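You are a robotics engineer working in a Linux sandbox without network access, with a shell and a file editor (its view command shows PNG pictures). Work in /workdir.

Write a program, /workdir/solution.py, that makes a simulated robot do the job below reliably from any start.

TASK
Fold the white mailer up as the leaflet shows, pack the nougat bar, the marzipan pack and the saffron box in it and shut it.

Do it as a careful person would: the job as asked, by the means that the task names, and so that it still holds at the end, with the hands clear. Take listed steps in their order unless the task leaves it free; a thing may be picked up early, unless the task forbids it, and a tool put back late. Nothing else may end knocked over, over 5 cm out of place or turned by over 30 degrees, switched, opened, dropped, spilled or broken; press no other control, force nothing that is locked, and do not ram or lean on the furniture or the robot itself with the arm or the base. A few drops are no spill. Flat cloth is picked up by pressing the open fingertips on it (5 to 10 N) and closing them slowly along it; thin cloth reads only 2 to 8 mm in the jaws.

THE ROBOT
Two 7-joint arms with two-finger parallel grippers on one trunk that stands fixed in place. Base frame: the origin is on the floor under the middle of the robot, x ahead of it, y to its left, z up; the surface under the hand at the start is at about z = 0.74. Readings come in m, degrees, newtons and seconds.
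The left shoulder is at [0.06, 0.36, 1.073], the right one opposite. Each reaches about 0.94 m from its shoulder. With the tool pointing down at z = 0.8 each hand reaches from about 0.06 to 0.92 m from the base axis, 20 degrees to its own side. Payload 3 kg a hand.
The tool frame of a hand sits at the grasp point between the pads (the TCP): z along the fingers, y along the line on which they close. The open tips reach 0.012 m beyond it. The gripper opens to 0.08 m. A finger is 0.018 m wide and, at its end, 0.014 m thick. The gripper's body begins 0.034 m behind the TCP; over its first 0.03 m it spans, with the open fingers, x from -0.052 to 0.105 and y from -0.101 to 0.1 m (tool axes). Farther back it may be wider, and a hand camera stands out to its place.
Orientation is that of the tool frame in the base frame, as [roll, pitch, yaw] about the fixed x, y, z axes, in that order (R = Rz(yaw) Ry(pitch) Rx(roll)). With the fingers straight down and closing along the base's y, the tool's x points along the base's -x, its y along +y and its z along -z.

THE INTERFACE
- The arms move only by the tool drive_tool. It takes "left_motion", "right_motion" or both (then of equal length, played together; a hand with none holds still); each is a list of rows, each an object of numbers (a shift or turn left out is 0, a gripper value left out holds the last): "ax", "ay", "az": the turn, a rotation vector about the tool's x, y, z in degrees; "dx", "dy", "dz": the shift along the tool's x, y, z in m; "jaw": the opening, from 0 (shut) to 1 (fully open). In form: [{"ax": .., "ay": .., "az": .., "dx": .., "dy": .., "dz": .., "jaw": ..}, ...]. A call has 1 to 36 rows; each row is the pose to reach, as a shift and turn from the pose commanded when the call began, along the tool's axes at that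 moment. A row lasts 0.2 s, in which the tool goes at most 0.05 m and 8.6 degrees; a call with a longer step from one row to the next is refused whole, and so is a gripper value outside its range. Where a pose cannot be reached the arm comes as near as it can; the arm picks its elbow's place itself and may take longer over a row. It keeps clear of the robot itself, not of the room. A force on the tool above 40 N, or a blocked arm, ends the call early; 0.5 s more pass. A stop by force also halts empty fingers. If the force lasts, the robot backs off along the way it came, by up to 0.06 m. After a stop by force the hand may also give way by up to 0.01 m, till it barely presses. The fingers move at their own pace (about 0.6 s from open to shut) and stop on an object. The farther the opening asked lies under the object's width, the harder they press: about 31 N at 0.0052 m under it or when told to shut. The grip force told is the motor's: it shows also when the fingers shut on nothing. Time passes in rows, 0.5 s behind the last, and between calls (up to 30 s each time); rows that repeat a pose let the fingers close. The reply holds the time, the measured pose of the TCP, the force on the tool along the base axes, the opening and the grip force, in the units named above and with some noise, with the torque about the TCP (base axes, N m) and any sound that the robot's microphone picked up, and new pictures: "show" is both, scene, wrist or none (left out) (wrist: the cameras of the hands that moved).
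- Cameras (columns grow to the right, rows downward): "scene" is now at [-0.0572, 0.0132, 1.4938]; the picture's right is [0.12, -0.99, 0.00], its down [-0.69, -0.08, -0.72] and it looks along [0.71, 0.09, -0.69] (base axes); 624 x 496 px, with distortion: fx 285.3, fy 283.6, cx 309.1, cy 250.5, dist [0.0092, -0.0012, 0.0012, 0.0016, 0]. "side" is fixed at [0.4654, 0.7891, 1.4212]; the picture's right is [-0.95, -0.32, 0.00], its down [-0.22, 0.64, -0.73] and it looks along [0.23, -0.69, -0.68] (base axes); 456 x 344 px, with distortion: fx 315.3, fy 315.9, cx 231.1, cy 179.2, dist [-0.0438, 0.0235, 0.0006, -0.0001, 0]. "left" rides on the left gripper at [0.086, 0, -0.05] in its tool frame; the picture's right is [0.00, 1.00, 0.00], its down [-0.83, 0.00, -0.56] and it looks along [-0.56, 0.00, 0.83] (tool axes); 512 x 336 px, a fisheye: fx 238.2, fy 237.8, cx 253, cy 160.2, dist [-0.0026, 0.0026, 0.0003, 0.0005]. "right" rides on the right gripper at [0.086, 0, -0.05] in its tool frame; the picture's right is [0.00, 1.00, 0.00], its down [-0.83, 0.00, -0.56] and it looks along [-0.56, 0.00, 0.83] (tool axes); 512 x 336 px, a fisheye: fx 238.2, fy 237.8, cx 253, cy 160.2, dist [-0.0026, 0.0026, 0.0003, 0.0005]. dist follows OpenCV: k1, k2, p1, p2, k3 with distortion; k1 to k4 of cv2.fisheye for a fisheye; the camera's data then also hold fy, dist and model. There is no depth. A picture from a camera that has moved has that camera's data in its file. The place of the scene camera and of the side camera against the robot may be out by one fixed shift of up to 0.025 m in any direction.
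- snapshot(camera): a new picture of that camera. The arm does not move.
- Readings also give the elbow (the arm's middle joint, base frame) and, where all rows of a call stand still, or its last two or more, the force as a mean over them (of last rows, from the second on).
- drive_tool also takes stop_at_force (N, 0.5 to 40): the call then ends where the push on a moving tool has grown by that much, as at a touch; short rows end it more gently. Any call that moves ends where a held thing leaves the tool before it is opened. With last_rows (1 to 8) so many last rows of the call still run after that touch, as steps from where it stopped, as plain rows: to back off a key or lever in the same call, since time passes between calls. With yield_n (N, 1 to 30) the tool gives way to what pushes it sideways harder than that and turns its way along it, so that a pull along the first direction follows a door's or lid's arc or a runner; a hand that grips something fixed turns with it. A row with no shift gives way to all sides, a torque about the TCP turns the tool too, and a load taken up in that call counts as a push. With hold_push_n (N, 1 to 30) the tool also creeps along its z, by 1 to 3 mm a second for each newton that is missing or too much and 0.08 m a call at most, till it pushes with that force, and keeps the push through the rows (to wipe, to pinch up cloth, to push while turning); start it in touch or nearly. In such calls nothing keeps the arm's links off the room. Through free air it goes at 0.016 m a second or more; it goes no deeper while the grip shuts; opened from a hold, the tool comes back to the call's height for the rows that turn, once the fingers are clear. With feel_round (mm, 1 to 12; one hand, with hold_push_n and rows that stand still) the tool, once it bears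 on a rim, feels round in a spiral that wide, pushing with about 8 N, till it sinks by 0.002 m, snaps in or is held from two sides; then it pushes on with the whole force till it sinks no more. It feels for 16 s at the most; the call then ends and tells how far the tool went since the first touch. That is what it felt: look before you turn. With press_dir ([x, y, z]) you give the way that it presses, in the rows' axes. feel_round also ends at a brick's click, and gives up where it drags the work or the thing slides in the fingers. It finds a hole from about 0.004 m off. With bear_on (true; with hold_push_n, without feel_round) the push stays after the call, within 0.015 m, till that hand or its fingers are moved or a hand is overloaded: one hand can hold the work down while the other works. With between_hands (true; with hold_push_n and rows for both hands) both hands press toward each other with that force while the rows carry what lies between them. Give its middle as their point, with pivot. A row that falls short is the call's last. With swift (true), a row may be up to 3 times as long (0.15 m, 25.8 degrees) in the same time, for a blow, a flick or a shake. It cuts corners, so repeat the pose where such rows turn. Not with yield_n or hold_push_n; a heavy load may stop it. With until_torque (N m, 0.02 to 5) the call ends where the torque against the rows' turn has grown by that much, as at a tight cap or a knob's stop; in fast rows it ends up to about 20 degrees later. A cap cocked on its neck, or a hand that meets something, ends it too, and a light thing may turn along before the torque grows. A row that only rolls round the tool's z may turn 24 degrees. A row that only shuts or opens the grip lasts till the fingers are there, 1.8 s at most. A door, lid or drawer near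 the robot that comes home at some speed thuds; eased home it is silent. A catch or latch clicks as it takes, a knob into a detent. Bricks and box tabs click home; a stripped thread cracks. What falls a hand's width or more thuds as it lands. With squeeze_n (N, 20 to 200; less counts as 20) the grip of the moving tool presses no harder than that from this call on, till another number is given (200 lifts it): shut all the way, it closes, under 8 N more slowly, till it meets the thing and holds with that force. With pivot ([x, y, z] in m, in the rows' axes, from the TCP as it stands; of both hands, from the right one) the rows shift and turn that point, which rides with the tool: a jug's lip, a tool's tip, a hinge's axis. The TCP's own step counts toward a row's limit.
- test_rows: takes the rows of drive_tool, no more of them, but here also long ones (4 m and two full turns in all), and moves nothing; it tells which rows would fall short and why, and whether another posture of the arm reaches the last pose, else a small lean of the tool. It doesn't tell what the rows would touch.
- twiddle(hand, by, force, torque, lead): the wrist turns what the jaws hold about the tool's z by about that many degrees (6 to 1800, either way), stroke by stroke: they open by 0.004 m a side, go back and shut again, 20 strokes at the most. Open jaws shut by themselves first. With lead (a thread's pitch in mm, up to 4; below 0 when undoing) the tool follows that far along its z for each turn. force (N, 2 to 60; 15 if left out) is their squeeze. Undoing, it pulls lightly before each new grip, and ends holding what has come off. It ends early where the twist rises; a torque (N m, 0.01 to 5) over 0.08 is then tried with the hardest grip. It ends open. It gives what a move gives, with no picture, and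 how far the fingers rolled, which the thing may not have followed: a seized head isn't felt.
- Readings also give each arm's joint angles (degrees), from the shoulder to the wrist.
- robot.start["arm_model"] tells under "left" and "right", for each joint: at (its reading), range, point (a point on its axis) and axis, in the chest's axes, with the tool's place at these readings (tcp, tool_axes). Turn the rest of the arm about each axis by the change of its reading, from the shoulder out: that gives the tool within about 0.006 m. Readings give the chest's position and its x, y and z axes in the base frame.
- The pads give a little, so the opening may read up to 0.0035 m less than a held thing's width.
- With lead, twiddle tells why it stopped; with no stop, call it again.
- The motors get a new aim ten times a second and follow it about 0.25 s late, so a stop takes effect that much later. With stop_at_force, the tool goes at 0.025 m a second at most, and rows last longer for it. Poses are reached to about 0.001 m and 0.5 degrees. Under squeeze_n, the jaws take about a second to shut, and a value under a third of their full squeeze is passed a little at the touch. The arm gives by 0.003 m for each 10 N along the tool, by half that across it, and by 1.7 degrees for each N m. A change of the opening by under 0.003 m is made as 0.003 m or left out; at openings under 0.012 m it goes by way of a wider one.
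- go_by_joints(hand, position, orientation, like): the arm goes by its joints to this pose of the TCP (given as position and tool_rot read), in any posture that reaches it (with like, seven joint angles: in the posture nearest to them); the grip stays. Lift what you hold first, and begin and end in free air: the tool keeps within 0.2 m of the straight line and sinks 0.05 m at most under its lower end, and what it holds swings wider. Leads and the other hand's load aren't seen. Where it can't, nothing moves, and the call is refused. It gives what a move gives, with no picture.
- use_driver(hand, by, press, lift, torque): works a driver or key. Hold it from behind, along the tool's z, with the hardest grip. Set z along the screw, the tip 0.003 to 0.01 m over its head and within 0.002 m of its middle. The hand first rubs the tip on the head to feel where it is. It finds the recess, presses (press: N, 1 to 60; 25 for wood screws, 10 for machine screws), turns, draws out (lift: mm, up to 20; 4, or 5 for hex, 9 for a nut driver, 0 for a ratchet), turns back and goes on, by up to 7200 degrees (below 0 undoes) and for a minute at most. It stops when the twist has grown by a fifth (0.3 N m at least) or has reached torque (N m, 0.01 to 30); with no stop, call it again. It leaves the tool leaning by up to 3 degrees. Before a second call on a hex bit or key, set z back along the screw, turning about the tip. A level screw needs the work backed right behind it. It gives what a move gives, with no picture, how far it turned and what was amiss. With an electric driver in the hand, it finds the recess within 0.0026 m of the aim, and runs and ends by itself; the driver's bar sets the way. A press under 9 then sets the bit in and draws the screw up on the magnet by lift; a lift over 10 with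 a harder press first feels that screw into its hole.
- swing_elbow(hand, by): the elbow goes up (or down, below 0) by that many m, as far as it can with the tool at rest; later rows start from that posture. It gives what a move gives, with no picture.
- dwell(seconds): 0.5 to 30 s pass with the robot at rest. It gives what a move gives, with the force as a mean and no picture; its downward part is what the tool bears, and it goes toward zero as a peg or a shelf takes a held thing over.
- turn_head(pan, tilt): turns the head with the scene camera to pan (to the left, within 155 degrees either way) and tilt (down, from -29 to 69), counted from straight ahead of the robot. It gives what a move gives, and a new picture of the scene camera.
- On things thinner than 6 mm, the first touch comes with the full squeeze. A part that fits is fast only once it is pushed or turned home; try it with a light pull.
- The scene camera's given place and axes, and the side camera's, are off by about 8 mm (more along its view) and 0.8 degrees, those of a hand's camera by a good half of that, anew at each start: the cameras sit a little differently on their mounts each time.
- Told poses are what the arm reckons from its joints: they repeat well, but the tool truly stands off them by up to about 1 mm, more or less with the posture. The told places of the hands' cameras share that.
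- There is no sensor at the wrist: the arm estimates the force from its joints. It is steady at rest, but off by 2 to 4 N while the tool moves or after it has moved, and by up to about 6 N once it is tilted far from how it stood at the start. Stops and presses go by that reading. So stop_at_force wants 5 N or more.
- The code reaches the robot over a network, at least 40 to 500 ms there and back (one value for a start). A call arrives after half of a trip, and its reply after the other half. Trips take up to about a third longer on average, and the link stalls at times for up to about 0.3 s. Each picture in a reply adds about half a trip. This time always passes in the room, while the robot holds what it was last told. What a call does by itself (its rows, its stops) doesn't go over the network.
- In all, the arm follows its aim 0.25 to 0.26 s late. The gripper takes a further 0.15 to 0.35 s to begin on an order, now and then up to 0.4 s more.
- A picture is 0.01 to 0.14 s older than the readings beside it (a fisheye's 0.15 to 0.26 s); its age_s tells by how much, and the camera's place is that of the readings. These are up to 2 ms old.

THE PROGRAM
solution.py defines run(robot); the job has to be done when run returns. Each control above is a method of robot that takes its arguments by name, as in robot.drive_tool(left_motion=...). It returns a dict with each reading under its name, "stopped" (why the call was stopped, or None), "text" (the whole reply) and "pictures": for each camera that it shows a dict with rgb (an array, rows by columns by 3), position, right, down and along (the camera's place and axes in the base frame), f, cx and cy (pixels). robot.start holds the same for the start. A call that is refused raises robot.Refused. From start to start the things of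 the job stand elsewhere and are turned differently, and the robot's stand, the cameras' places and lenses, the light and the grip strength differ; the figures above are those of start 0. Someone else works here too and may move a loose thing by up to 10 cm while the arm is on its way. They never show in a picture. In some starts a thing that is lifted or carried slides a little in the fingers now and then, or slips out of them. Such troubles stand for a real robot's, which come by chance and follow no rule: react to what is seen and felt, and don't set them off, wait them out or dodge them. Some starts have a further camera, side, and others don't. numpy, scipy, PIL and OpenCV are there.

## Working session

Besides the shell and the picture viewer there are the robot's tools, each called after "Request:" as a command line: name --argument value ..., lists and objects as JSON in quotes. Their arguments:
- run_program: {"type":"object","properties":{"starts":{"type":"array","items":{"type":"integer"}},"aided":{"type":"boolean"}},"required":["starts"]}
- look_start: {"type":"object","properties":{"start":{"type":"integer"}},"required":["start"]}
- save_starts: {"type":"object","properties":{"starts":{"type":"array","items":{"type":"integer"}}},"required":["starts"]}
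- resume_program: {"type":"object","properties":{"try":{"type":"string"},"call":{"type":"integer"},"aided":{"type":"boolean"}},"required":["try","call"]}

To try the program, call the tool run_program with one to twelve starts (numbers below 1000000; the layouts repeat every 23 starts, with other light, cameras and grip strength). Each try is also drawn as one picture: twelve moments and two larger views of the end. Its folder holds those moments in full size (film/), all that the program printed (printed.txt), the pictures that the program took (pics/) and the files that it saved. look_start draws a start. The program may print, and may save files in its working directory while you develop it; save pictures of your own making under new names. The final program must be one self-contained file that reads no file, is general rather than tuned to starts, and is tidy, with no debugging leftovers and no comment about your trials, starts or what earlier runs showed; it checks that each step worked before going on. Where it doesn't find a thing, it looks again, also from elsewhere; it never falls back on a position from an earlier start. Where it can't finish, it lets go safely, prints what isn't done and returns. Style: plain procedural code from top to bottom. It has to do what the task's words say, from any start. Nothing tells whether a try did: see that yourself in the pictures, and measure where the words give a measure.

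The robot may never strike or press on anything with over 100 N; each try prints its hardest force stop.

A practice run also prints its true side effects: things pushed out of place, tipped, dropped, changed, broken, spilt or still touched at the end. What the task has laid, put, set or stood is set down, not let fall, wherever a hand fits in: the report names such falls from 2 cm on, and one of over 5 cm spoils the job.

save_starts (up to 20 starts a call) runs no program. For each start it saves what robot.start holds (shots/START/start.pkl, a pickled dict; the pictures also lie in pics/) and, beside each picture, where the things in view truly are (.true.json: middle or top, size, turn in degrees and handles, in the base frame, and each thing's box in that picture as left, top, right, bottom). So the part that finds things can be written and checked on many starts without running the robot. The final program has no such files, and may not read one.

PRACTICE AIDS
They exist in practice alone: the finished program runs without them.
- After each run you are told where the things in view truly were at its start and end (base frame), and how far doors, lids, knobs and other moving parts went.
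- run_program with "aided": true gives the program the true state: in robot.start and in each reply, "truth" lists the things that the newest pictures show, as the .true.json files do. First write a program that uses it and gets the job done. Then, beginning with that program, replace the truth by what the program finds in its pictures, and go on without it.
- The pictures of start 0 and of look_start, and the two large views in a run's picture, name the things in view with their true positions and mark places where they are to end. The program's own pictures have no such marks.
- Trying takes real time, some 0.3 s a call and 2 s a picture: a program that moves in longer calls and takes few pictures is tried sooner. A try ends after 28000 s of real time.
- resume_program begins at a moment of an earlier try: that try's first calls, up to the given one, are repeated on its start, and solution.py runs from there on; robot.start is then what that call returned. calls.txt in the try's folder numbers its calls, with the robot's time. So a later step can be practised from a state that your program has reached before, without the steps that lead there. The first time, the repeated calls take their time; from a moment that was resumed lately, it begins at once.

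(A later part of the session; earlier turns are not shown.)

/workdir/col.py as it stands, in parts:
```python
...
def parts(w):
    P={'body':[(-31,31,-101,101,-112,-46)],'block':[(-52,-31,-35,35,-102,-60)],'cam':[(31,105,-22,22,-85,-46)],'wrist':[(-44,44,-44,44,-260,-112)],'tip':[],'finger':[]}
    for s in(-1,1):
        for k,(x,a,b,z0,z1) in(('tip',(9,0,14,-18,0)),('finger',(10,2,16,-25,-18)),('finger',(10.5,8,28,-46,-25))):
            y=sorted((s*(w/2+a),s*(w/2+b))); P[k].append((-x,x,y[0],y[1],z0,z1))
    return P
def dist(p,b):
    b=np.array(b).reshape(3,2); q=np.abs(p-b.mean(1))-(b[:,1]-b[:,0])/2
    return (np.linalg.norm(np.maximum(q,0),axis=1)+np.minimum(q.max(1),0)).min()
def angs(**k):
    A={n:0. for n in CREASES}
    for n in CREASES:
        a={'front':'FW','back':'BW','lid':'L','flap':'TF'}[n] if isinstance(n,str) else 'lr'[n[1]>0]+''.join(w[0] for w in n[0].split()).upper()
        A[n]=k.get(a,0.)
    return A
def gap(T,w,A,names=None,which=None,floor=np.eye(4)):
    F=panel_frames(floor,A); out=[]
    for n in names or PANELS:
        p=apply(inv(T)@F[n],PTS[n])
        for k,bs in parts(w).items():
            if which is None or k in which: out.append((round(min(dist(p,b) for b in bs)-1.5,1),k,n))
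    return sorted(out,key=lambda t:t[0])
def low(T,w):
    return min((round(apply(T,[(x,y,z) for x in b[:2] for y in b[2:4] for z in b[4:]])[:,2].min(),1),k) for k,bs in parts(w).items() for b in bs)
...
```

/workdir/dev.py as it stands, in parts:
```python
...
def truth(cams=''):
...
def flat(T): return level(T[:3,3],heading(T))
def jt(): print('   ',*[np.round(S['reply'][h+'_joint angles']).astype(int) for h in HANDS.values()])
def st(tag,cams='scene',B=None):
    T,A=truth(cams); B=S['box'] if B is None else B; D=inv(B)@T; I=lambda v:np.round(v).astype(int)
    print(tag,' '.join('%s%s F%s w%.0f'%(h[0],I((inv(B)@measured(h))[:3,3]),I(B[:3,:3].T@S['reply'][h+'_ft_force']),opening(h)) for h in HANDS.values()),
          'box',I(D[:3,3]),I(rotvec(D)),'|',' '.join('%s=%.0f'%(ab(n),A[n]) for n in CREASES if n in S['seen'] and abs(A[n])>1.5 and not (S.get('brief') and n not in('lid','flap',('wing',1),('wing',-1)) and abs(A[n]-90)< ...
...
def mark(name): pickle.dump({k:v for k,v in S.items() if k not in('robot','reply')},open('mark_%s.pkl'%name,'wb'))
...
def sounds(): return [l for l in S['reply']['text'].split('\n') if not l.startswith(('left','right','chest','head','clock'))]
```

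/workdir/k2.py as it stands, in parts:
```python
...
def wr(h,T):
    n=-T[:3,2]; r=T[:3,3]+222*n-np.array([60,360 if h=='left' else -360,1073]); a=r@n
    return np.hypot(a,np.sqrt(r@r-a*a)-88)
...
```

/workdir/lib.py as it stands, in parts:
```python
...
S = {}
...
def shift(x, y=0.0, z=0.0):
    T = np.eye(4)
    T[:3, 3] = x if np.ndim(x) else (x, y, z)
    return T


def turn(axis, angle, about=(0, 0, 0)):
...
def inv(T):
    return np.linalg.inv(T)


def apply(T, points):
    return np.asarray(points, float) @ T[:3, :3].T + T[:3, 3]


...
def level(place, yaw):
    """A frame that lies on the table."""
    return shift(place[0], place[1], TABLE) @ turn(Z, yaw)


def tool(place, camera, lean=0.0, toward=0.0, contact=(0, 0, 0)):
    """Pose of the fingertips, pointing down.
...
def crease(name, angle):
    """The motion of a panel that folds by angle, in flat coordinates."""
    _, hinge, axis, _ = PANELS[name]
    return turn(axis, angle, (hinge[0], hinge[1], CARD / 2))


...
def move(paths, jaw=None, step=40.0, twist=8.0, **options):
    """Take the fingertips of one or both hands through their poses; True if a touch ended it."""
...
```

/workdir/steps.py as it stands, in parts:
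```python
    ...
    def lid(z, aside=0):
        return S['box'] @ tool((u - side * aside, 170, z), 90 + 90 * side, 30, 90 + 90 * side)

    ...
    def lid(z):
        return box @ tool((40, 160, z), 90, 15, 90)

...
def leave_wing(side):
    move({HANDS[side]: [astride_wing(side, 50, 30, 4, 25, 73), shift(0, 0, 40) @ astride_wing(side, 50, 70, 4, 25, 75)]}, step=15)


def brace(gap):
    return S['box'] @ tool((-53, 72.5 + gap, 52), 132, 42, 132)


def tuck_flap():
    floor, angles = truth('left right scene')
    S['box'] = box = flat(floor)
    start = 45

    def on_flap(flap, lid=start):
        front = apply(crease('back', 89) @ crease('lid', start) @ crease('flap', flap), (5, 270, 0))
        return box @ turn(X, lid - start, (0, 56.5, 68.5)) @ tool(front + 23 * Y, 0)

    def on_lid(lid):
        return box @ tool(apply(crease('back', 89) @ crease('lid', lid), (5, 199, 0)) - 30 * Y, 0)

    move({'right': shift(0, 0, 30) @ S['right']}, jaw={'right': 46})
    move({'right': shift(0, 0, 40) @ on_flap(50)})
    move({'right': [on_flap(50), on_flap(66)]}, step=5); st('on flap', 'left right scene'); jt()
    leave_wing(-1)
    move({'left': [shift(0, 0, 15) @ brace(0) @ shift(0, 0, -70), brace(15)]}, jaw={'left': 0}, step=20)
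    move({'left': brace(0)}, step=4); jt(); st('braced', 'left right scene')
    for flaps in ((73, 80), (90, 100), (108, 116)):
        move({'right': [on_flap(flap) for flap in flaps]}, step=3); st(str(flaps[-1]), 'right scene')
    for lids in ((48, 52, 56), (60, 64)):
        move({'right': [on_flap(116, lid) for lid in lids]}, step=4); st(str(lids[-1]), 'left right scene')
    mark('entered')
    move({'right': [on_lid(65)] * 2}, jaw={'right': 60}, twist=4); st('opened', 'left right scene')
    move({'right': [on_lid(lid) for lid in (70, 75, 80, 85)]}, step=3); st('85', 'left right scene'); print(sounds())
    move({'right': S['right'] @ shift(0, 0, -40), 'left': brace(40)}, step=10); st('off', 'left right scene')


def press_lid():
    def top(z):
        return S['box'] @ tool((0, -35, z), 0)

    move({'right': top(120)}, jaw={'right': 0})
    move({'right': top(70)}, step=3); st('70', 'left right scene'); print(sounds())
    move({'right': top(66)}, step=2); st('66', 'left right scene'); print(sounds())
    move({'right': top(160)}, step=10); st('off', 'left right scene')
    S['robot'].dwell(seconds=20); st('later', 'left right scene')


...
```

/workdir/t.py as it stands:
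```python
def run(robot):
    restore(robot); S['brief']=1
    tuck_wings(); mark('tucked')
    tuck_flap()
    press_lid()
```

```bash
cd /workdir && cat k3.py && cat runs/073_start2/printed.txt
```

```text
from col import *
import k2,ik
S['box']=np.eye(4); A=angs(FW=89,BW=89,L=44,TF=52,lFE=90,lBE=90,lO=90,lT=90,lI=90,rFE=90,rBE=90,rO=90,rT=90,rI=90,lW=88,rW=88)
def cloud(T,w):
    return np.vstack([apply(T,np.mgrid[b[0]:b[1]:5j,b[2]:b[3]:12j,b[4]:b[5]:7j].reshape(3,-1).T) for bs in parts(w).values() for b in bs])
def apart(T1,w1,T2,w2):
    p=apply(inv(T2),cloud(T1,w1)); return min(dist(p,b) for bs in parts(w2).values() for b in bs)
R=[(shift(-40,0,0)@astride_flap(l,f)[0],astride_flap(l,f)[1]) for l,f in((44,52),(44,84),(44,112))]
for az,lean in((135,42),(125,42),(135,48),(125,48)):
    T=tool((0,0,0),az,lean,az); c=apply(T,[(x,y,z) for x in(-9,9) for y in(-14,14) for z in(0,-18)]); k=c[c[:,1].argmin()]
    T=shift(-62-k[0],58.5-k[1],58-k[2])@T
    print(az,lean,T[:3,3],low(T,0),gap(T,0,A)[:3],[round(apart(T,0,*r)) for r in R],[round(np.linalg.norm(apply(T,(0,0,-222))-apply(r[0],(0,0,-222)))) for r in R],round(k2.wr('left',level((570,100),-90)@T)))
ready l[-138   57  141] F[-2  0 -1] w40 r[139  56 140] F[ 1  0 -2] w40 box [0 0 0] [0 0 0] | L=-6 TF=51 lW=49 rW=47
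    [  40   40  -48  110   77   87 -131] [  40   33  -24  108   79   63 -118]
squeezed l[-93  54 141] F[-4  1 -1] w40 r[ 94  54 141] F[ 2  0 -2] w40 box [0 1 0] [0 0 1] | L=-7 TF=51 lW=94 rW=92
skewed l[-84  58 140] F[-5  0 -1] w40 r[ 85  57 140] F[1 0 0] w40 box [0 1 0] [0 0 1] | L=-7 TF=51 lW=93 rW=91
15 l[-85  28 129] F[-1  1 -1] w40 r[ 85  27 128] F[ 1  1 -2] w40 box [0 1 0] [0 0 1] | L=15 TF=51 lW=92 rW=92
30 l[-84  15 115] F[-2  0 -1] w40 r[ 85  14 114] F[ 3  1 -1] w40 box [0 0 0] [0 0 0] | L=27 TF=51 lW=93 rW=93
50 l[-84   7  95] F[-2  2  1] w40 r[86  6 95] F[ 2 -1 -1] w40 box [ 0 -1  0] [ 0  0 -1] | L=44 TF=51 lW=92 rW=92
    [  50   35  -46  122   80   70 -174] [  47   33  -19  114   84   48 -159]
one l[-89   8  95] F[-2  1  1] w40 r[156   5 140] F[-1  0 -2] w40 box [ 0 -2  0] [ 0  0 -1] | L=43 TF=51 lW=88 rW=88
on flap l[-89   8  95] F[-1  0 -2] w40 r[  5 -32 136] F[ 0 -1  2] w46 box [0 0 0] [0 0 0] | L=43 TF=66 lW=88 rW=88
    [  49   34  -46  122   80   70 -174] [ 76  38 -37 100  28  51 -61]
    [  28   55  -25   81   50   87 -154] [ 76  38 -37 100  28  51 -61]
braced l[-53  73  52] F[-1  1 -1] w0 r[  5 -32 136] F[ 1 -1  0] w46 box [0 0 0] [0 0 0] | L=44 TF=66 lW=88 rW=88
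80 l[-53  73  52] F[-1  1  0] w0 r[  5 -28 128] F[-1 -1  1] w46 box [0 1 0] [0 0 0] | L=46 TF=75 lW=88 rW=88
Traceback (most recent call last):
  File "solution.py", line 671, in run
    tuck_flap()
    ~~~~~~~~~^^
  File "solution.py", line 628, in tuck_flap
    move({'right': [on_flap(flap) for flap in flaps]}, step=3); st(str(flaps[-1]), 'right scene')
    ~~~~^^^^^^^^^^^^^^^^^^^^^^^^^^^^^^^^^^^^^^^^^^^^^^^^^^^^^^
  File "solution.py", line 164, in move
    raise Trouble(short[0] if short else reply['stopped'])
<run_path>.Trouble: right hand out of reach, approached as far as the arm can: row 5 (row 5: the arm would meet the other arm; short by 0.004 m and 0.0 degrees)
```

```bash
cd /workdir && cat col.py k2.py ik.py rect.py lay.py; ls runs/073_start2 runs/073_start2/film runs/073_start2/pics | head -80
```

```text
import numpy as np,cv2
exec(open('lib.py').read()); exec(open('steps.py').read())
np.set_printoptions(precision=1,suppress=True,linewidth=200,legacy="1.25")
PTS={}
for n,(_,_,_,o) in PANELS.items():
    o=np.array(o,np.float32); g=np.mgrid[o[:,0].min():o[:,0].max():4,o[:,1].min():o[:,1].max():4].reshape(2,-1).T
    g=[p for p in g if cv2.pointPolygonTest(o,tuple(map(float,p)),False)>0]
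    for a,b in zip(o,np.roll(o,-1,0)): g+=list(np.linspace(a,b,int(np.linalg.norm(a-b)/2)+2))
    PTS[n]=np.c_[np.array(g),np.full(len(g),1.5)]
def parts(w):
    P={'body':[(-31,31,-101,101,-112,-46)],'block':[(-52,-31,-35,35,-102,-60)],'cam':[(31,105,-22,22,-85,-46)],'wrist':[(-44,44,-44,44,-260,-112)],'tip':[],'finger':[]}
    for s in(-1,1):
        for k,(x,a,b,z0,z1) in(('tip',(9,0,14,-18,0)),('finger',(10,2,16,-25,-18)),('finger',(10.5,8,28,-46,-25))):
            y=sorted((s*(w/2+a),s*(w/2+b))); P[k].append((-x,x,y[0],y[1],z0,z1))
    return P
def dist(p,b):
    b=np.array(b).reshape(3,2); q=np.abs(p-b.mean(1))-(b[:,1]-b[:,0])/2
    return (np.linalg.norm(np.maximum(q,0),axis=1)+np.minimum(q.max(1),0)).min()
def angs(**k):
    A={n:0. for n in CREASES}
    for n in CREASES:
        a={'front':'FW','back':'BW','lid':'L','flap':'TF'}[n] if isinstance(n,str) else 'lr'[n[1]>0]+''.join(w[0] for w in n[0].split()).upper()
        A[n]=k.get(a,0.)
    return A
def gap(T,w,A,names=None,which=None,floor=np.eye(4)):
    F=panel_frames(floor,A); out=[]
    for n in names or PANELS:
        p=apply(inv(T)@F[n],PTS[n])
        for k,bs in parts(w).items():
            if which is None or k in which: out.append((round(min(dist(p,b) for b in bs)-1.5,1),k,n))
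    return sorted(out,key=lambda t:t[0])
def low(T,w):
    return min((round(apply(T,[(x,y,z) for x in b[:2] for y in b[2:4] for z in b[4:]])[:,2].min(),1),k) for k,bs in parts(w).items() for b in bs)
def fine(Ts,step=3):
    o=[Ts[0]]
    for a,b in zip(Ts,Ts[1:]):
        n=int(max(np.linalg.norm(a[:3,3]-b[:3,3])/step,np.linalg.norm(rotvec(inv(a)@b))/3))+1; o+=[between(a,b,(i+1)/n) for i in range(n)]
    return o
def pushed(Ts,w,A,name,sign=1):
    """angles that a panel takes as the hand passes through Ts"""
    A=dict(A); out=[]; A0=A[name]
    for a,b in zip(Ts,Ts[1:]):
        for T in fine([a,b]):
            A[name]=sign*max(sign*A[name]-3,sign*A0)
            while gap(T,w,A,[name])[0][0]<0 and abs(A[name])<200: A[name]+=sign
        out.append(A[name])
    return np.array(out)
def show(Ts,w,As,skip=()):
    for T,A in zip(Ts,As): print(T[:3,3],low(T,w),[g for g in gap(T,w,A) if g[2] not in skip][:3])
import numpy as np, ik
exec(open('lib.py').read())
def wr(h,T):
    n=-T[:3,2]; r=T[:3,3]+222*n-np.array([60,360 if h=='left' else -360,1073]); a=r@n
    return np.hypot(a,np.sqrt(r@r-a*a)-88)
def chain(h,Ts,q=None,show=True):
    q=np.array(q if q is not None else ik.M[h]['at'],float); p,R=ik.fk(h,q); A=np.eye(4); A[:3,:3]=R; A[:3,3]=p*1000; A=A@shift(0,0,12); worst=0
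    for T in Ts:
        n=int(max(np.linalg.norm(T[:3,3]-A[:3,3])/80,np.linalg.norm(rotvec(inv(A)@T))/15))+1
        for i in range(n):
            P=between(A,T,(i+1)/n)@shift(0,0,-12); q,e=ik.ik(h,(P[:3,3]/1000,P[:3,:3]),q,20 if i<n-1 else 40)
        A=T; worst=max(worst,e)
        if show: print(h,np.round(q).astype(int),'err %.1f reach %.0f'%(e,wr(h,T)),'wrist',np.round(ik.fk(h,q,True)[2][4],2),'cam az %.0f'%heading(T))
    return q,worst
if __name__=='__main__':
  GA=tool((41,-97,1.5),0,90,-90)
  GB=shift(-105,193,1.5)@tool((0,0,0),-135,90,135); print(np.round(GB,2))
  for yaw in(-45,-20):
    B=level((530,80),yaw); PA=[];PB=[]
    for hh,e,F,b,L in((70,28,54,6,-2),(30,14,60,70,-20),(0,0,60,110,-55),(0,0,60,150,-90),(0,0,60,85,-43)):
        A={n:0 for n in CREASES}; A.update(front=F,back=b,lid=L); Fr=panel_frames(B@shift(0,0,hh)@turn(X,e,(0,-56.5,1.5)),A)
        PA.append(Fr['front']@GA); PB.append(Fr['wing',-1]@GB)
    chain('right',PA); chain('left',[tool((450,400,1000),90)]+PB)
import pickle,numpy as np
from scipy.spatial.transform import Rotation as Rot
from scipy.optimize import least_squares
ST=pickle.load(open('/workdir/shots/2/start.pkl','rb')); M=ST['arm_model']; C=np.array([0,0,1.073])
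def rod(a,t):
    K=np.array([[0,-a[2],a[1]],[a[2],0,-a[0]],[-a[1],a[0],0]]); return np.eye(3)+np.sin(t)*K+(1-np.cos(t))*K@K
def fk(h,q,pts=False):
    m=M[h]; R=np.eye(3); t=np.zeros(3); P=[];A=[]
    for i in range(7):
        p=np.array(m['point'][i]); a=np.array(m['axis'][i]); a=a/np.linalg.norm(a)
        P.append(R@p+t+C); A.append(R@a)
        r=rod(a,np.radians(q[i]-m['at'][i])); t=t+R@(p-r@p); R=R@r
    out=R@np.array(m['tcp'])+t+C, R@np.array(m['tool_axes']).T
    return out+(np.array(P),np.array(A)) if pts else out
def ik(h,pose,q0,n=60):
    lo,hi=np.array(M[h]['range']).T; q=np.array(q0,float); mid=(lo+hi)/2; half=(hi-lo)/2
    for it in range(n):
        p,R,P,A=fk(h,q,True)
        e=np.r_[pose[0]-p,0.2*Rot.from_matrix(pose[1]@R.T).as_rotvec()]
        J=np.vstack([np.cross(A,p-P).T,0.2*A.T])
        x=(q-mid)/half; g=-0.5*x**9; g[2]-=0.1*x[2]
        Ji=J.T@np.linalg.inv(J@J.T+1e-4*np.eye(6))
        d=Ji@e+((np.eye(7)-Ji@J)@g if it<n-8 else 0)
        d*=min(1,0.3/np.abs(d).max()); q=np.clip(q+np.degrees(d),lo,hi)
    return q,np.linalg.norm(e)*1000
def chain(h,poses,q0=None,show=True):
    from base import lerp,nsteps
    q=np.array(q0 if q0 is not None else M[h]['at'],float); a=fk(h,q); worst=0
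    for b in poses:
        n=nsteps(a,b,0.08,15)
        for i in range(n): q,e=ik(h,lerp(a,b,(i+1)/n),q,20 if i<n-1 else 40)
        a=b; worst=max(worst,e)
        if show: print(h,np.round(q).astype(int),'err %.1f'%e,'elbow',np.round(fk(h,q,True)[2][3],2),'wrist',np.round(fk(h,q,True)[2][4],2))
    return q,worst
import json,cv2,numpy as np
def load(f):
    c=json.load(open(f[:-4]+'.json')); c['rgb']=cv2.imread(f)[:,:,::-1].copy(); return c
def project(c,P):
    P=np.asarray(P,float)-np.array(c['position'])
    x=P@np.array(c['right']);y=P@np.array(c['down']);z=P@np.array(c['along'])
    k=c.get('dist',[0]*5)
    if c.get('model')=='fisheye':
        r=np.hypot(x,y)+1e-12;t=np.arctan2(r,z);td=t*(1+k[0]*t**2+k[1]*t**4+k[2]*t**6+k[3]*t**8)
        a,b=x/r*td,y/r*td
    else:
        x=x/z;y=y/z;r2=x*x+y*y;g=1+k[0]*r2+k[1]*r2**2+k[4]*r2**3
        a=x*g+2*k[2]*x*y+k[3]*(r2+2*x*x);b=y*g+k[2]*(r2+2*y*y)+2*k[3]*x*y
    return np.stack([c['cx']+c['f']*a,c['cy']+c.get('fy',c['f'])*b],-1)
def rectify(c,o,yaw,us,vs,z):
    U,V=np.meshgrid(us,vs);y=np.radians(yaw)
    P=np.stack([o[0]+U*np.cos(y)-V*np.sin(y),o[1]+U*np.sin(y)+V*np.cos(y),U*0+z],-1)
    q=project(c,P).astype(np.float32)
    return cv2.remap(c['rgb'],q[...,0],q[...,1],cv2.INTER_CUBIC)
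if __name__=='__main__':
    c=load('runs/003_start0/pics/010_left.png')
    us=np.arange(-0.26,0.26,0.0003);vs=np.arange(0.31,-0.15,-0.0003)
    im=rectify(c,(0.637,0.217),-8.7,us,vs,0.743)[:,:,::-1].copy()
    for u in np.arange(-0.25,0.26,0.05):
        x=int(round((u+0.26)/0.0003));cv2.line(im,(x,0),(x,2000),(255,0,0),1);cv2.putText(im,'%.2f'%u,(x+2,14),0,0.5,(255,255,255))
    for v in np.arange(-0.1,0.31,0.05):
        x=int(round((0.31-v)/0.0003));cv2.line(im,(0,x),(2000,x),(255,0,0),1);cv2.putText(im,'%.2f'%v,(2,x-2),0,0.5,(255,255,255))
    cv2.imwrite('m.png',im)
import json,glob,numpy as np
def layout(s):
    T={}
    for f in glob.glob(f'/workdir/shots/{s}/pics/*.true.json'):
        for t in json.load(open(f))['things']: T[t['name']]=t
    return T
if __name__=='__main__':
  for s in range(23):
    T=layout(s); m=T['white mailer']; g=T.get('goods tray') or dict(T.get('marzipan pack') or dict(centre=[9,9,9],yaw=0),size=[0.17,0.27])
    y=np.radians(m['yaw']); R=np.array([[np.cos(y),-np.sin(y)],[np.sin(y),np.cos(y)]]); c=np.array(m['centre'][:2])
    y=np.radians(g['yaw']); G=np.array([[np.cos(y),-np.sin(y)],[np.sin(y),np.cos(y)]]); gc=np.array(g['centre'][:2])
    d=[]
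    for u in(-50,50):
        p=c+R@[u/1000,-0.1235]; q=np.abs(G.T@(p-gc))-np.array(g['size'][:2])/2; d.append(np.linalg.norm(np.maximum(q,0))*1000)
    print(s,c,m['yaw'],'FW edge',np.round(c+R@[0,-0.1235],2),'tray',gc,g['yaw'],'gap',np.round(d),[n for n in T if 'mailer' not in n and n not in('goods tray','nougat bar','saffron box','marzipan pack')])
runs/073_start2:
calls.txt
film
film.png
mark_tucked.pkl
pics
printed.txt
solution.py

runs/073_start2/film:
00_457s.png
01_457s.png
02_460s.png
03_464s.png
04_467s.png
05_470s.png
06_474s.png
07_477s.png
08_478s.png
09_484s.png
10_492s.png
11_494s.png

runs/073_start2/pics:
418_scene.json
418_scene.png
419_left.json
419_left.png
420_right.json
420_right.png
421_scene.json
421_scene.png
424_left.json
424_left.png
425_right.json
425_right.png
426_scene.json
426_scene.png
428_left.json
428_left.png
429_right.json
429_right.png
430_scene.json
430_scene.png
432_left.json
432_left.png
433_right.json
433_right.png
434_scene.json
434_scene.png
436_left.json
436_left.png
437_right.json
437_right.png
438_scene.json
438_scene.png
440_left.json
440_left.png
441_right.json
441_right.png
442_scene.json
442_scene.png
444_left.json
444_left.png
445_right.json
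445_right.png
446_scene.json
446_scene.png
449_left.json
449_left.png
450_right.json
450_right.png
451_scene.json
451_scene.png
452_left.json
452_left.png
453_right.json
453_right.png
454_scene.json
454_scene.png
```

```bash
cd /workdir && cat > k3.py <<'E'
from col import *
import k2,ik
S['box']=np.eye(4); A=angs(FW=89,BW=89,L=44,TF=52,lFE=90,lBE=90,lO=90,lT=90,lI=90,rFE=90,rBE=90,rO=90,rT=90,rI=90,lW=88,rW=88)
def cloud(T,w):
    return np.vstack([apply(T,np.mgrid[b[0]:b[1]:5j,b[2]:b[3]:12j,b[4]:b[5]:7j].reshape(3,-1).T) for bs in parts(w).values() for b in bs])
def apart(T1,w1,T2,w2):
    p=apply(inv(T2),cloud(T1,w1)); return min(dist(p,b) for bs in parts(w2).values() for b in bs)
def on_flap(flap, lid=45,u=5,start=45):
    front = apply(crease('back', 89) @ crease('lid', start) @ crease('flap', flap), (u, 270, 0))
    return turn(X, lid - start, (0, 56.5, 68.5)) @ tool(front + 23 * Y, 0)
def on_lid(lid,u=5):
    return tool(apply(crease('back', 89) @ crease('lid', lid), (u, 199, 0)) - 30 * Y, 0)
if __name__=='__main__':
  for u in(5,20,30):
    R=[(on_flap(f,l,u),46) for l,f in((45,66),(45,80),(45,95),(45,116),(55,116),(64,116))]+[(on_lid(65,u),60),(on_lid(85,u),60)]
    for uu,az,lean in((-53,132,42),(-65,132,42),(-65,132,47),(-65,145,47)):
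        T=tool((uu,72.5,52),az,lean,az)
        print(u,uu,az,lean,low(T,0),gap(T,0,A)[:2],[round(apart(T,0,*r)) for r in R],[round(np.linalg.norm(apply(T,(0,0,-222))-apply(r[0],(0,0,-222)))) for r in R],round(k2.wr('left',level((570,100),-90)@T)))
E
python3 k3.py
```

```text
5 -53 132 42 (15.9, 'cam') [(-0.6, 'tip', 'back'), (4.7, 'tip', 'lid')] [50, 42, 34, 23, 35, 44, 33, 34] [300, 294, 286, 275, 303, 328, 293, 291] 627
5 -65 132 42 (15.9, 'cam') [(-0.6, 'tip', 'back'), (4.7, 'tip', 'lid')] [56, 48, 40, 29, 41, 50, 40, 42] [307, 301, 293, 282, 309, 334, 300, 298] 626
5 -65 132 47 (6.6, 'cam') [(0.1, 'tip', 'back'), (5.4, 'tip', 'lid')] [62, 54, 46, 35, 46, 56, 46, 48] [325, 319, 311, 300, 327, 350, 318, 315] 638
5 -65 145 47 (6.6, 'cam') [(-0.0, 'tip', 'back'), (1.0, 'finger', 'back')] [66, 58, 50, 41, 51, 59, 50, 51] [322, 316, 309, 299, 321, 342, 313, 310] 605
20 -53 132 42 (15.9, 'cam') [(-0.6, 'tip', 'back'), (4.7, 'tip', 'lid')] [57, 50, 41, 31, 42, 52, 42, 44] [309, 302, 295, 284, 311, 335, 301, 299] 627
20 -65 132 42 (15.9, 'cam') [(-0.6, 'tip', 'back'), (4.7, 'tip', 'lid')] [63, 56, 48, 40, 49, 58, 49, 52] [315, 309, 302, 291, 318, 342, 308, 306] 626
20 -65 132 47 (6.6, 'cam') [(0.1, 'tip', 'back'), (5.4, 'tip', 'lid')] [69, 61, 54, 45, 54, 64, 56, 59] [334, 328, 320, 310, 335, 358, 326, 323] 638
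20 -65 145 47 (6.6, 'cam') [(-0.0, 'tip', 'back'), (1.0, 'finger', 'back')] [74, 67, 60, 52, 61, 69, 62, 63] [332, 326, 319, 309, 331, 351, 323, 320] 605
30 -53 132 42 (15.9, 'cam') [(-0.6, 'tip', 'back'), (4.7, 'tip', 'lid')] [62, 55, 47, 39, 47, 57, 48, 50] [314, 308, 301, 290, 317, 340, 307, 305] 627
30 -65 132 42 (15.9, 'cam') [(-0.6, 'tip', 'back'), (4.7, 'tip', 'lid')] [69, 62, 55, 48, 55, 64, 56, 58] [321, 315, 308, 298, 324, 347, 315, 312] 626
30 -65 132 47 (6.6, 'cam') [(0.1, 'tip', 'back'), (5.4, 'tip', 'lid')] [74, 67, 60, 53, 61, 70, 62, 65] [340, 334, 326, 316, 341, 364, 332, 330] 638
30 -65 145 47 (6.6, 'cam') [(-0.0, 'tip', 'back'), (1.0, 'finger', 'back')] [80, 74, 67, 60, 68, 76, 70, 72] [338, 332, 326, 316, 338, 358, 330, 327] 605
```

```bash
cd /workdir && python3 - <<'E'
s=open('steps.py').read()
s=s.replace("tool((-53, 72.5 + gap, 52), 132, 42, 132)","tool((-62, 72.5 + gap, 53), 138, 46, 138)").replace("(5, 270, 0)","(25, 270, 0)").replace("(5, 199, 0)","(25, 199, 0)")
open('steps.py','w').write(s)
E
./mk t.py 070 wings
```

```text
070_start2 call 364
```

Request:
resume_program --try "070_start2" --call 364 --aided true

```text
start 2: the program ran to its end; ended at 537 s after 94 calls; force stops 0; side effects: none; picture: runs/074_start2/film.png
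truly, at the start (base frame, m): white mailer middle [0.589, 0.194, 0.741], turned -89.0 degrees; nougat bar middle [0.673, -0.262, 0.754], turned -85.0 degrees; white mailer inside top [0.593, 0.194, 0.743], turned -89.0 degrees; marzipan pack middle [0.588, -0.269, 0.755], turned -85.0 degrees; saffron box middle [0.503, -0.277, 0.754], turned -85.0 degrees; goods tray middle [0.588, -0.269, 0.746], turned -85.0 degrees; white mailer front wall middle [0.5, 0.192, 0.741], turned to 0.0 degrees (shut 90.0, open 0.0); white mailer right outer wall middle [0.592, 0.062, 0.741], turned to -0.0 degrees (shut 90.0, open 0.0); white mailer right front ear middle [0.503, 0.072, 0.741], turned to -0.0 degrees (shut 90.0, open 0.0); white mailer back wall middle [0.68, 0.196, 0.741], turned to -0.0 degrees (shut 90.0, open 0.0); white mailer right wall top middle [0.593, 0.026, 0.741], turned to 0.0 degrees (shut 90.0, open 0.0); white mailer right back ear middle [0.681, 0.076, 0.741], turned to 0.0 degrees (shut 90.0, open 0.0); white mailer left outer wall middle [0.587, 0.326, 0.741], turned to -0.0 degrees (shut 90.0, open 0.0); white mailer left front ear middle [0.498, 0.313, 0.741], turned to -0.0 degrees (shut 90.0, open 0.0); white mailer right inner wall middle [0.594, -0.011, 0.741], turned to 0.0 degrees (shut 90.0, open 0.0); white mailer left back ear middle [0.676, 0.316, 0.741], turned to 0.0 degrees (shut 90.0, open 0.0)
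truly, at the end (base frame, m): white mailer middle [0.58, 0.096, 0.741], turned -90.0 degrees; nougat bar middle [0.585, 0.098, 0.769], turned -91.0 degrees; marzipan pack middle [0.581, 0.125, 0.752], turned 179.0 degrees; saffron box middle [0.58, 0.071, 0.751], turned 179.0 degrees; white mailer tuck flap middle [0.512, 0.096, 0.856], turned to 45.1 degrees (shut 90.0, open 0.0); white mailer left back ear middle [0.611, 0.191, 0.773], turned to 89.5 degrees (shut 90.0, open 0.0); white mailer back wall middle [0.636, 0.096, 0.775], turned to 91.0 degrees (shut 90.0, open 0.0); white mailer lid middle [0.588, 0.096, 0.836], turned to 58.7 degrees (shut 90.0, open 0.0); white mailer left wall top middle [0.58, 0.191, 0.808], turned to 91.0 degrees (shut 90.0, open 0.0); white mailer left lid wing middle [0.576, 0.184, 0.815], turned to 88.5 degrees (shut 90.0, open 0.0); white mailer left outer wall middle [0.58, 0.195, 0.775], turned to 89.6 degrees (shut 90.0, open 0.0); white mailer front wall middle [0.524, 0.096, 0.775], turned to 91.0 degrees (shut 90.0, open 0.0); white mailer right lid wing middle [0.575, 0.008, 0.815], turned to 88.5 degrees (shut 90.0, open 0.0); white mailer right wall top middle [0.58, 0.001, 0.808], turned to 90.8 degrees (shut 90.0, open 0.0); white mailer right inner wall middle [0.58, 0.005, 0.775], turned to 88.6 degrees (shut 90.0, open 0.0); white mailer right outer wall middle [0.58, -0.002, 0.775], turned to 89.6 degrees (shut 90.0, open 0.0)
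truly, parts that move: white mailer front wall turns from 90 (shut) to 0 (open) degrees: 0 at the start, 0 to 91.1 on the way, 91 at the end; white mailer right outer wall turns from 90 (shut) to 0 (open) degrees: -0 at the start, -0 to 89.6 on the way, 89.6 at the end; white mailer right front ear turns from 90 (shut) to 0 (open) degrees: -0 at the start, -0 to 89.5 on the way, 89.5 at the end; white mailer back wall turns from 90 (shut) to 0 (open) degrees: -0 at the start, -0 to 91.1 on the way, 91 at the end; white mailer right wall top turns from 90 (shut) to 0 (open) degrees: 0 at the start, 0 to 90.8 on the way, 90.8 at the end; white mailer right back ear turns from 90 (shut) to 0 (open) degrees: 0 at the start, 0 to 89.5 on the way, 89.5 at the end; white mailer left outer wall turns from 90 (shut) to 0 (open) degrees: -0 at the start, -0 to 89.6 on the way, 89.6 at the end; white mailer left front ear turns from 90 (shut) to 0 (open) degrees: -0 at the start, -0 to 89.5 on the way, 89.5 at the end
110   77   87 -132] [  39   33  -23  108   79   63 -118]
squeezed l[-94  55 141] F[-5  0 -2] w40 r[ 94  54 140] F[ 1 -1 -1] w40 box [0 1 0] [0 0 1] | L=-7 TF=51 lW=92 rW=92
skewed l[-85  58 140] F[-2 -1 -3] w40 r[ 86  57 140] F[ 0 -1 -1] w40 box [0 1 0] [0 0 1] | L=-7 TF=51 lW=93 rW=90
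15 l[-85  27 128] F[-3  0  0] w40 r[ 85  27 127] F[ 1  1 -2] w40 box [0 0 0] [0 0 0] | L=14 TF=51 lW=92 rW=92
30 l[-84  15 115] F[-3  0 -2] w40 r[ 85  14 114] F[ 1  0 -1] w40 box [ 0 -1  0] [0 0 0] | L=26 TF=51 lW=92 rW=93
50 l[-84   7  96] F[-3  2  1] w40 r[85  6 95] F[3 1 0] w40 box [ 0 -2  0] [ 0  0 -1] | L=43 TF=51 lW=92 rW=93
    [  50   35  -46  122   81   70 -174] [  46   33  -19  114   84   48 -159]
one l[-89   8  96] F[-1  2 -1] w40 r[156   5 140] F[-1 -1 -2] w40 box [ 1 -3  0] [ 0  0 -1] | L=41 TF=51 lW=88 rW=88
on flap l[-89  10  96] F[-2  0 -2] w40 r[ 25 -31 136] F[-1 -2  2] w46 box [0 0 0] [0 0 0] | L=43 TF=67 lW=88 rW=88
    [  49   35  -46  122   80   70 -174] [ 76  36 -38 104  28  50 -63]
    [  36   60  -40   82   65   95 -155] [ 76  36 -38 104  28  50 -63]
braced l[-61  74  54] F[ 0  1 -2] w0 r[ 25 -31 136] F[-1  0  1] w46 box [0 0 0] [0 0 0] | L=43 TF=67 lW=88 rW=88
80 l[-61  74  54] F[ 0  1 -2] w0 r[ 25 -28 128] F[-1 -2  2] w46 box [0 1 0] [0 0 0] | L=46 TF=76 lW=88 rW=88
100 l[-62  74  54] F[-1  2 -1] w0 r[ 25 -20 118] F[ 0 -2  2] w46 box [1 4 0] [0 0 2] | L=50 TF=88 lW=88 rW=88
116 l[-62  74  54] F[-2  4  0] w0 r[ 25 -11 113] F[ 0 -4  3] w47 box [3 8 0] [0 0 5] | L=50 TF=102 lW=88 rW=88
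56 l[-62  74  54] F[-1  2  0] w0 r[ 25 -16 103] F[1 0 6] w47 box [3 8 0] [0 0 5] | L=58 TF=101 lW=88 rW=88
64 l[-62  73  54] F[-1  1 -1] w0 r[ 25 -18  99] F[ 3  1 20] w50 box [3 8 0] [0 0 5] | L=57 TF=102 lW=88 rW=88
opened l[-62  73  54] F[-2  2 -1] w0 r[ 25 -40 103] F[ 0  0 -1] w60 box [4 2 0] [0 0 3] | L=63 TF=58 lW=89 rW=89
85 l[-62  73  54] F[-3  2 -1] w0 r[ 25 -48  79] F[1 2 3] w61 box [4 1 0] [0 0 2] | L=82 TF=57 rW=89
[]
off l[-61 113  54] F[-2 -2 -1] w0 r[ 26 -48 117] F[ 1  0 -1] w60 box [4 1 0] [0 0 2] | L=57 TF=57 lW=88 rW=88
70 l[-61 113  54] F[-2  1 -1] w0 r[  0 -35  74] F[ 4 -4 10] w0 box [ 4 11  0] [0 0 2] | L=87 TF=43 rW=89
[]
66 l[-61 113  54] F[-2  1 -1] w0 r[  1 -35  73] F[ 5 -5 16] w0 box [ 4 11  0] [0 0 2] | L=87 TF=38 rW=89
[]
off l[-62 113  54] F[-3  0  0] w0 r[  0 -35 159] F[ 0  0 -1] w0 box [ 4 11  0] [0 0 2] | L=59 TF=45 lW=88 rW=88
later l[-62 113  54] F[-3  0  0] w0 r[  0 -35 159] F[ 0  0 -1] w0 box [ 4 11  0] [0 0 2] | L=59 TF=45 lW=88 rW=88
```

```bash
cd /workdir
python3 - <<'E'
s=open('steps.py').read()
a=s.index("def brace(gap)"); b=s.index("def press_lid")
s=s[:a]+'''def tuck_flap():
    floor, angles = truth('left right scene')
    S['box'] = box = flat(floor)

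    def astride(lid, width, along=48, above=0):
        """The rear finger bears on the lid."""
        rear = apply(crease('back', 89) @ crease('lid', lid), (10, 123.5 + along, 0))
        return box @ tool(rear + (0, -width / 2, above), 0)

    move({'right': shift(0, 0, 30) @ S['right']}, jaw={'right': 78})
    move({'right': astride(47, 78, above=70)})
    move({'right': [astride(47, 78, above=50), astride(47, 78, above=33)]}, step=5); st('on flap', 'left right scene'); jt()
    leave_wing(-1)
    move({'left': S['left'] @ shift(0, 0, -60)})
    for above in (20, 10, 0):
        move({'right': astride(48, 78, above=above)}, step=3); st(str(above), 'left right scene')
    for width in (72, 66, 60, 54):
        move({'right': [astride(49, width)] * 2}, jaw={'right': width}); st('w%d' % width, 'left right scene')
    for lids in ((52, 56), (60, 64)):
        move({'right': [astride(lid, 54, 48 + 0.4 * (lid - 49)) for lid in lids]}, step=3); st(str(lids[-1]), 'left right scene')
    mark('entered')
    for width in (62, 70, 78):
        move({'right': [astride(65, width, 54)] * 2}, jaw={'right': width})
    st('opened', 'left right scene')
    move({'right': [astride(lid, 78, 54) for lid in (70, 75, 80, 85)]}, step=2); st('85', 'left right scene'); print(sounds())
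    move({'right': S['right'] @ shift(0, 0, -40)}, step=10); st('off', 'left right scene')


'''+s[b:]
open('steps.py','w').write(s)
E
./mk t.py 070 wings
```

```text
070_start2 call 364
```

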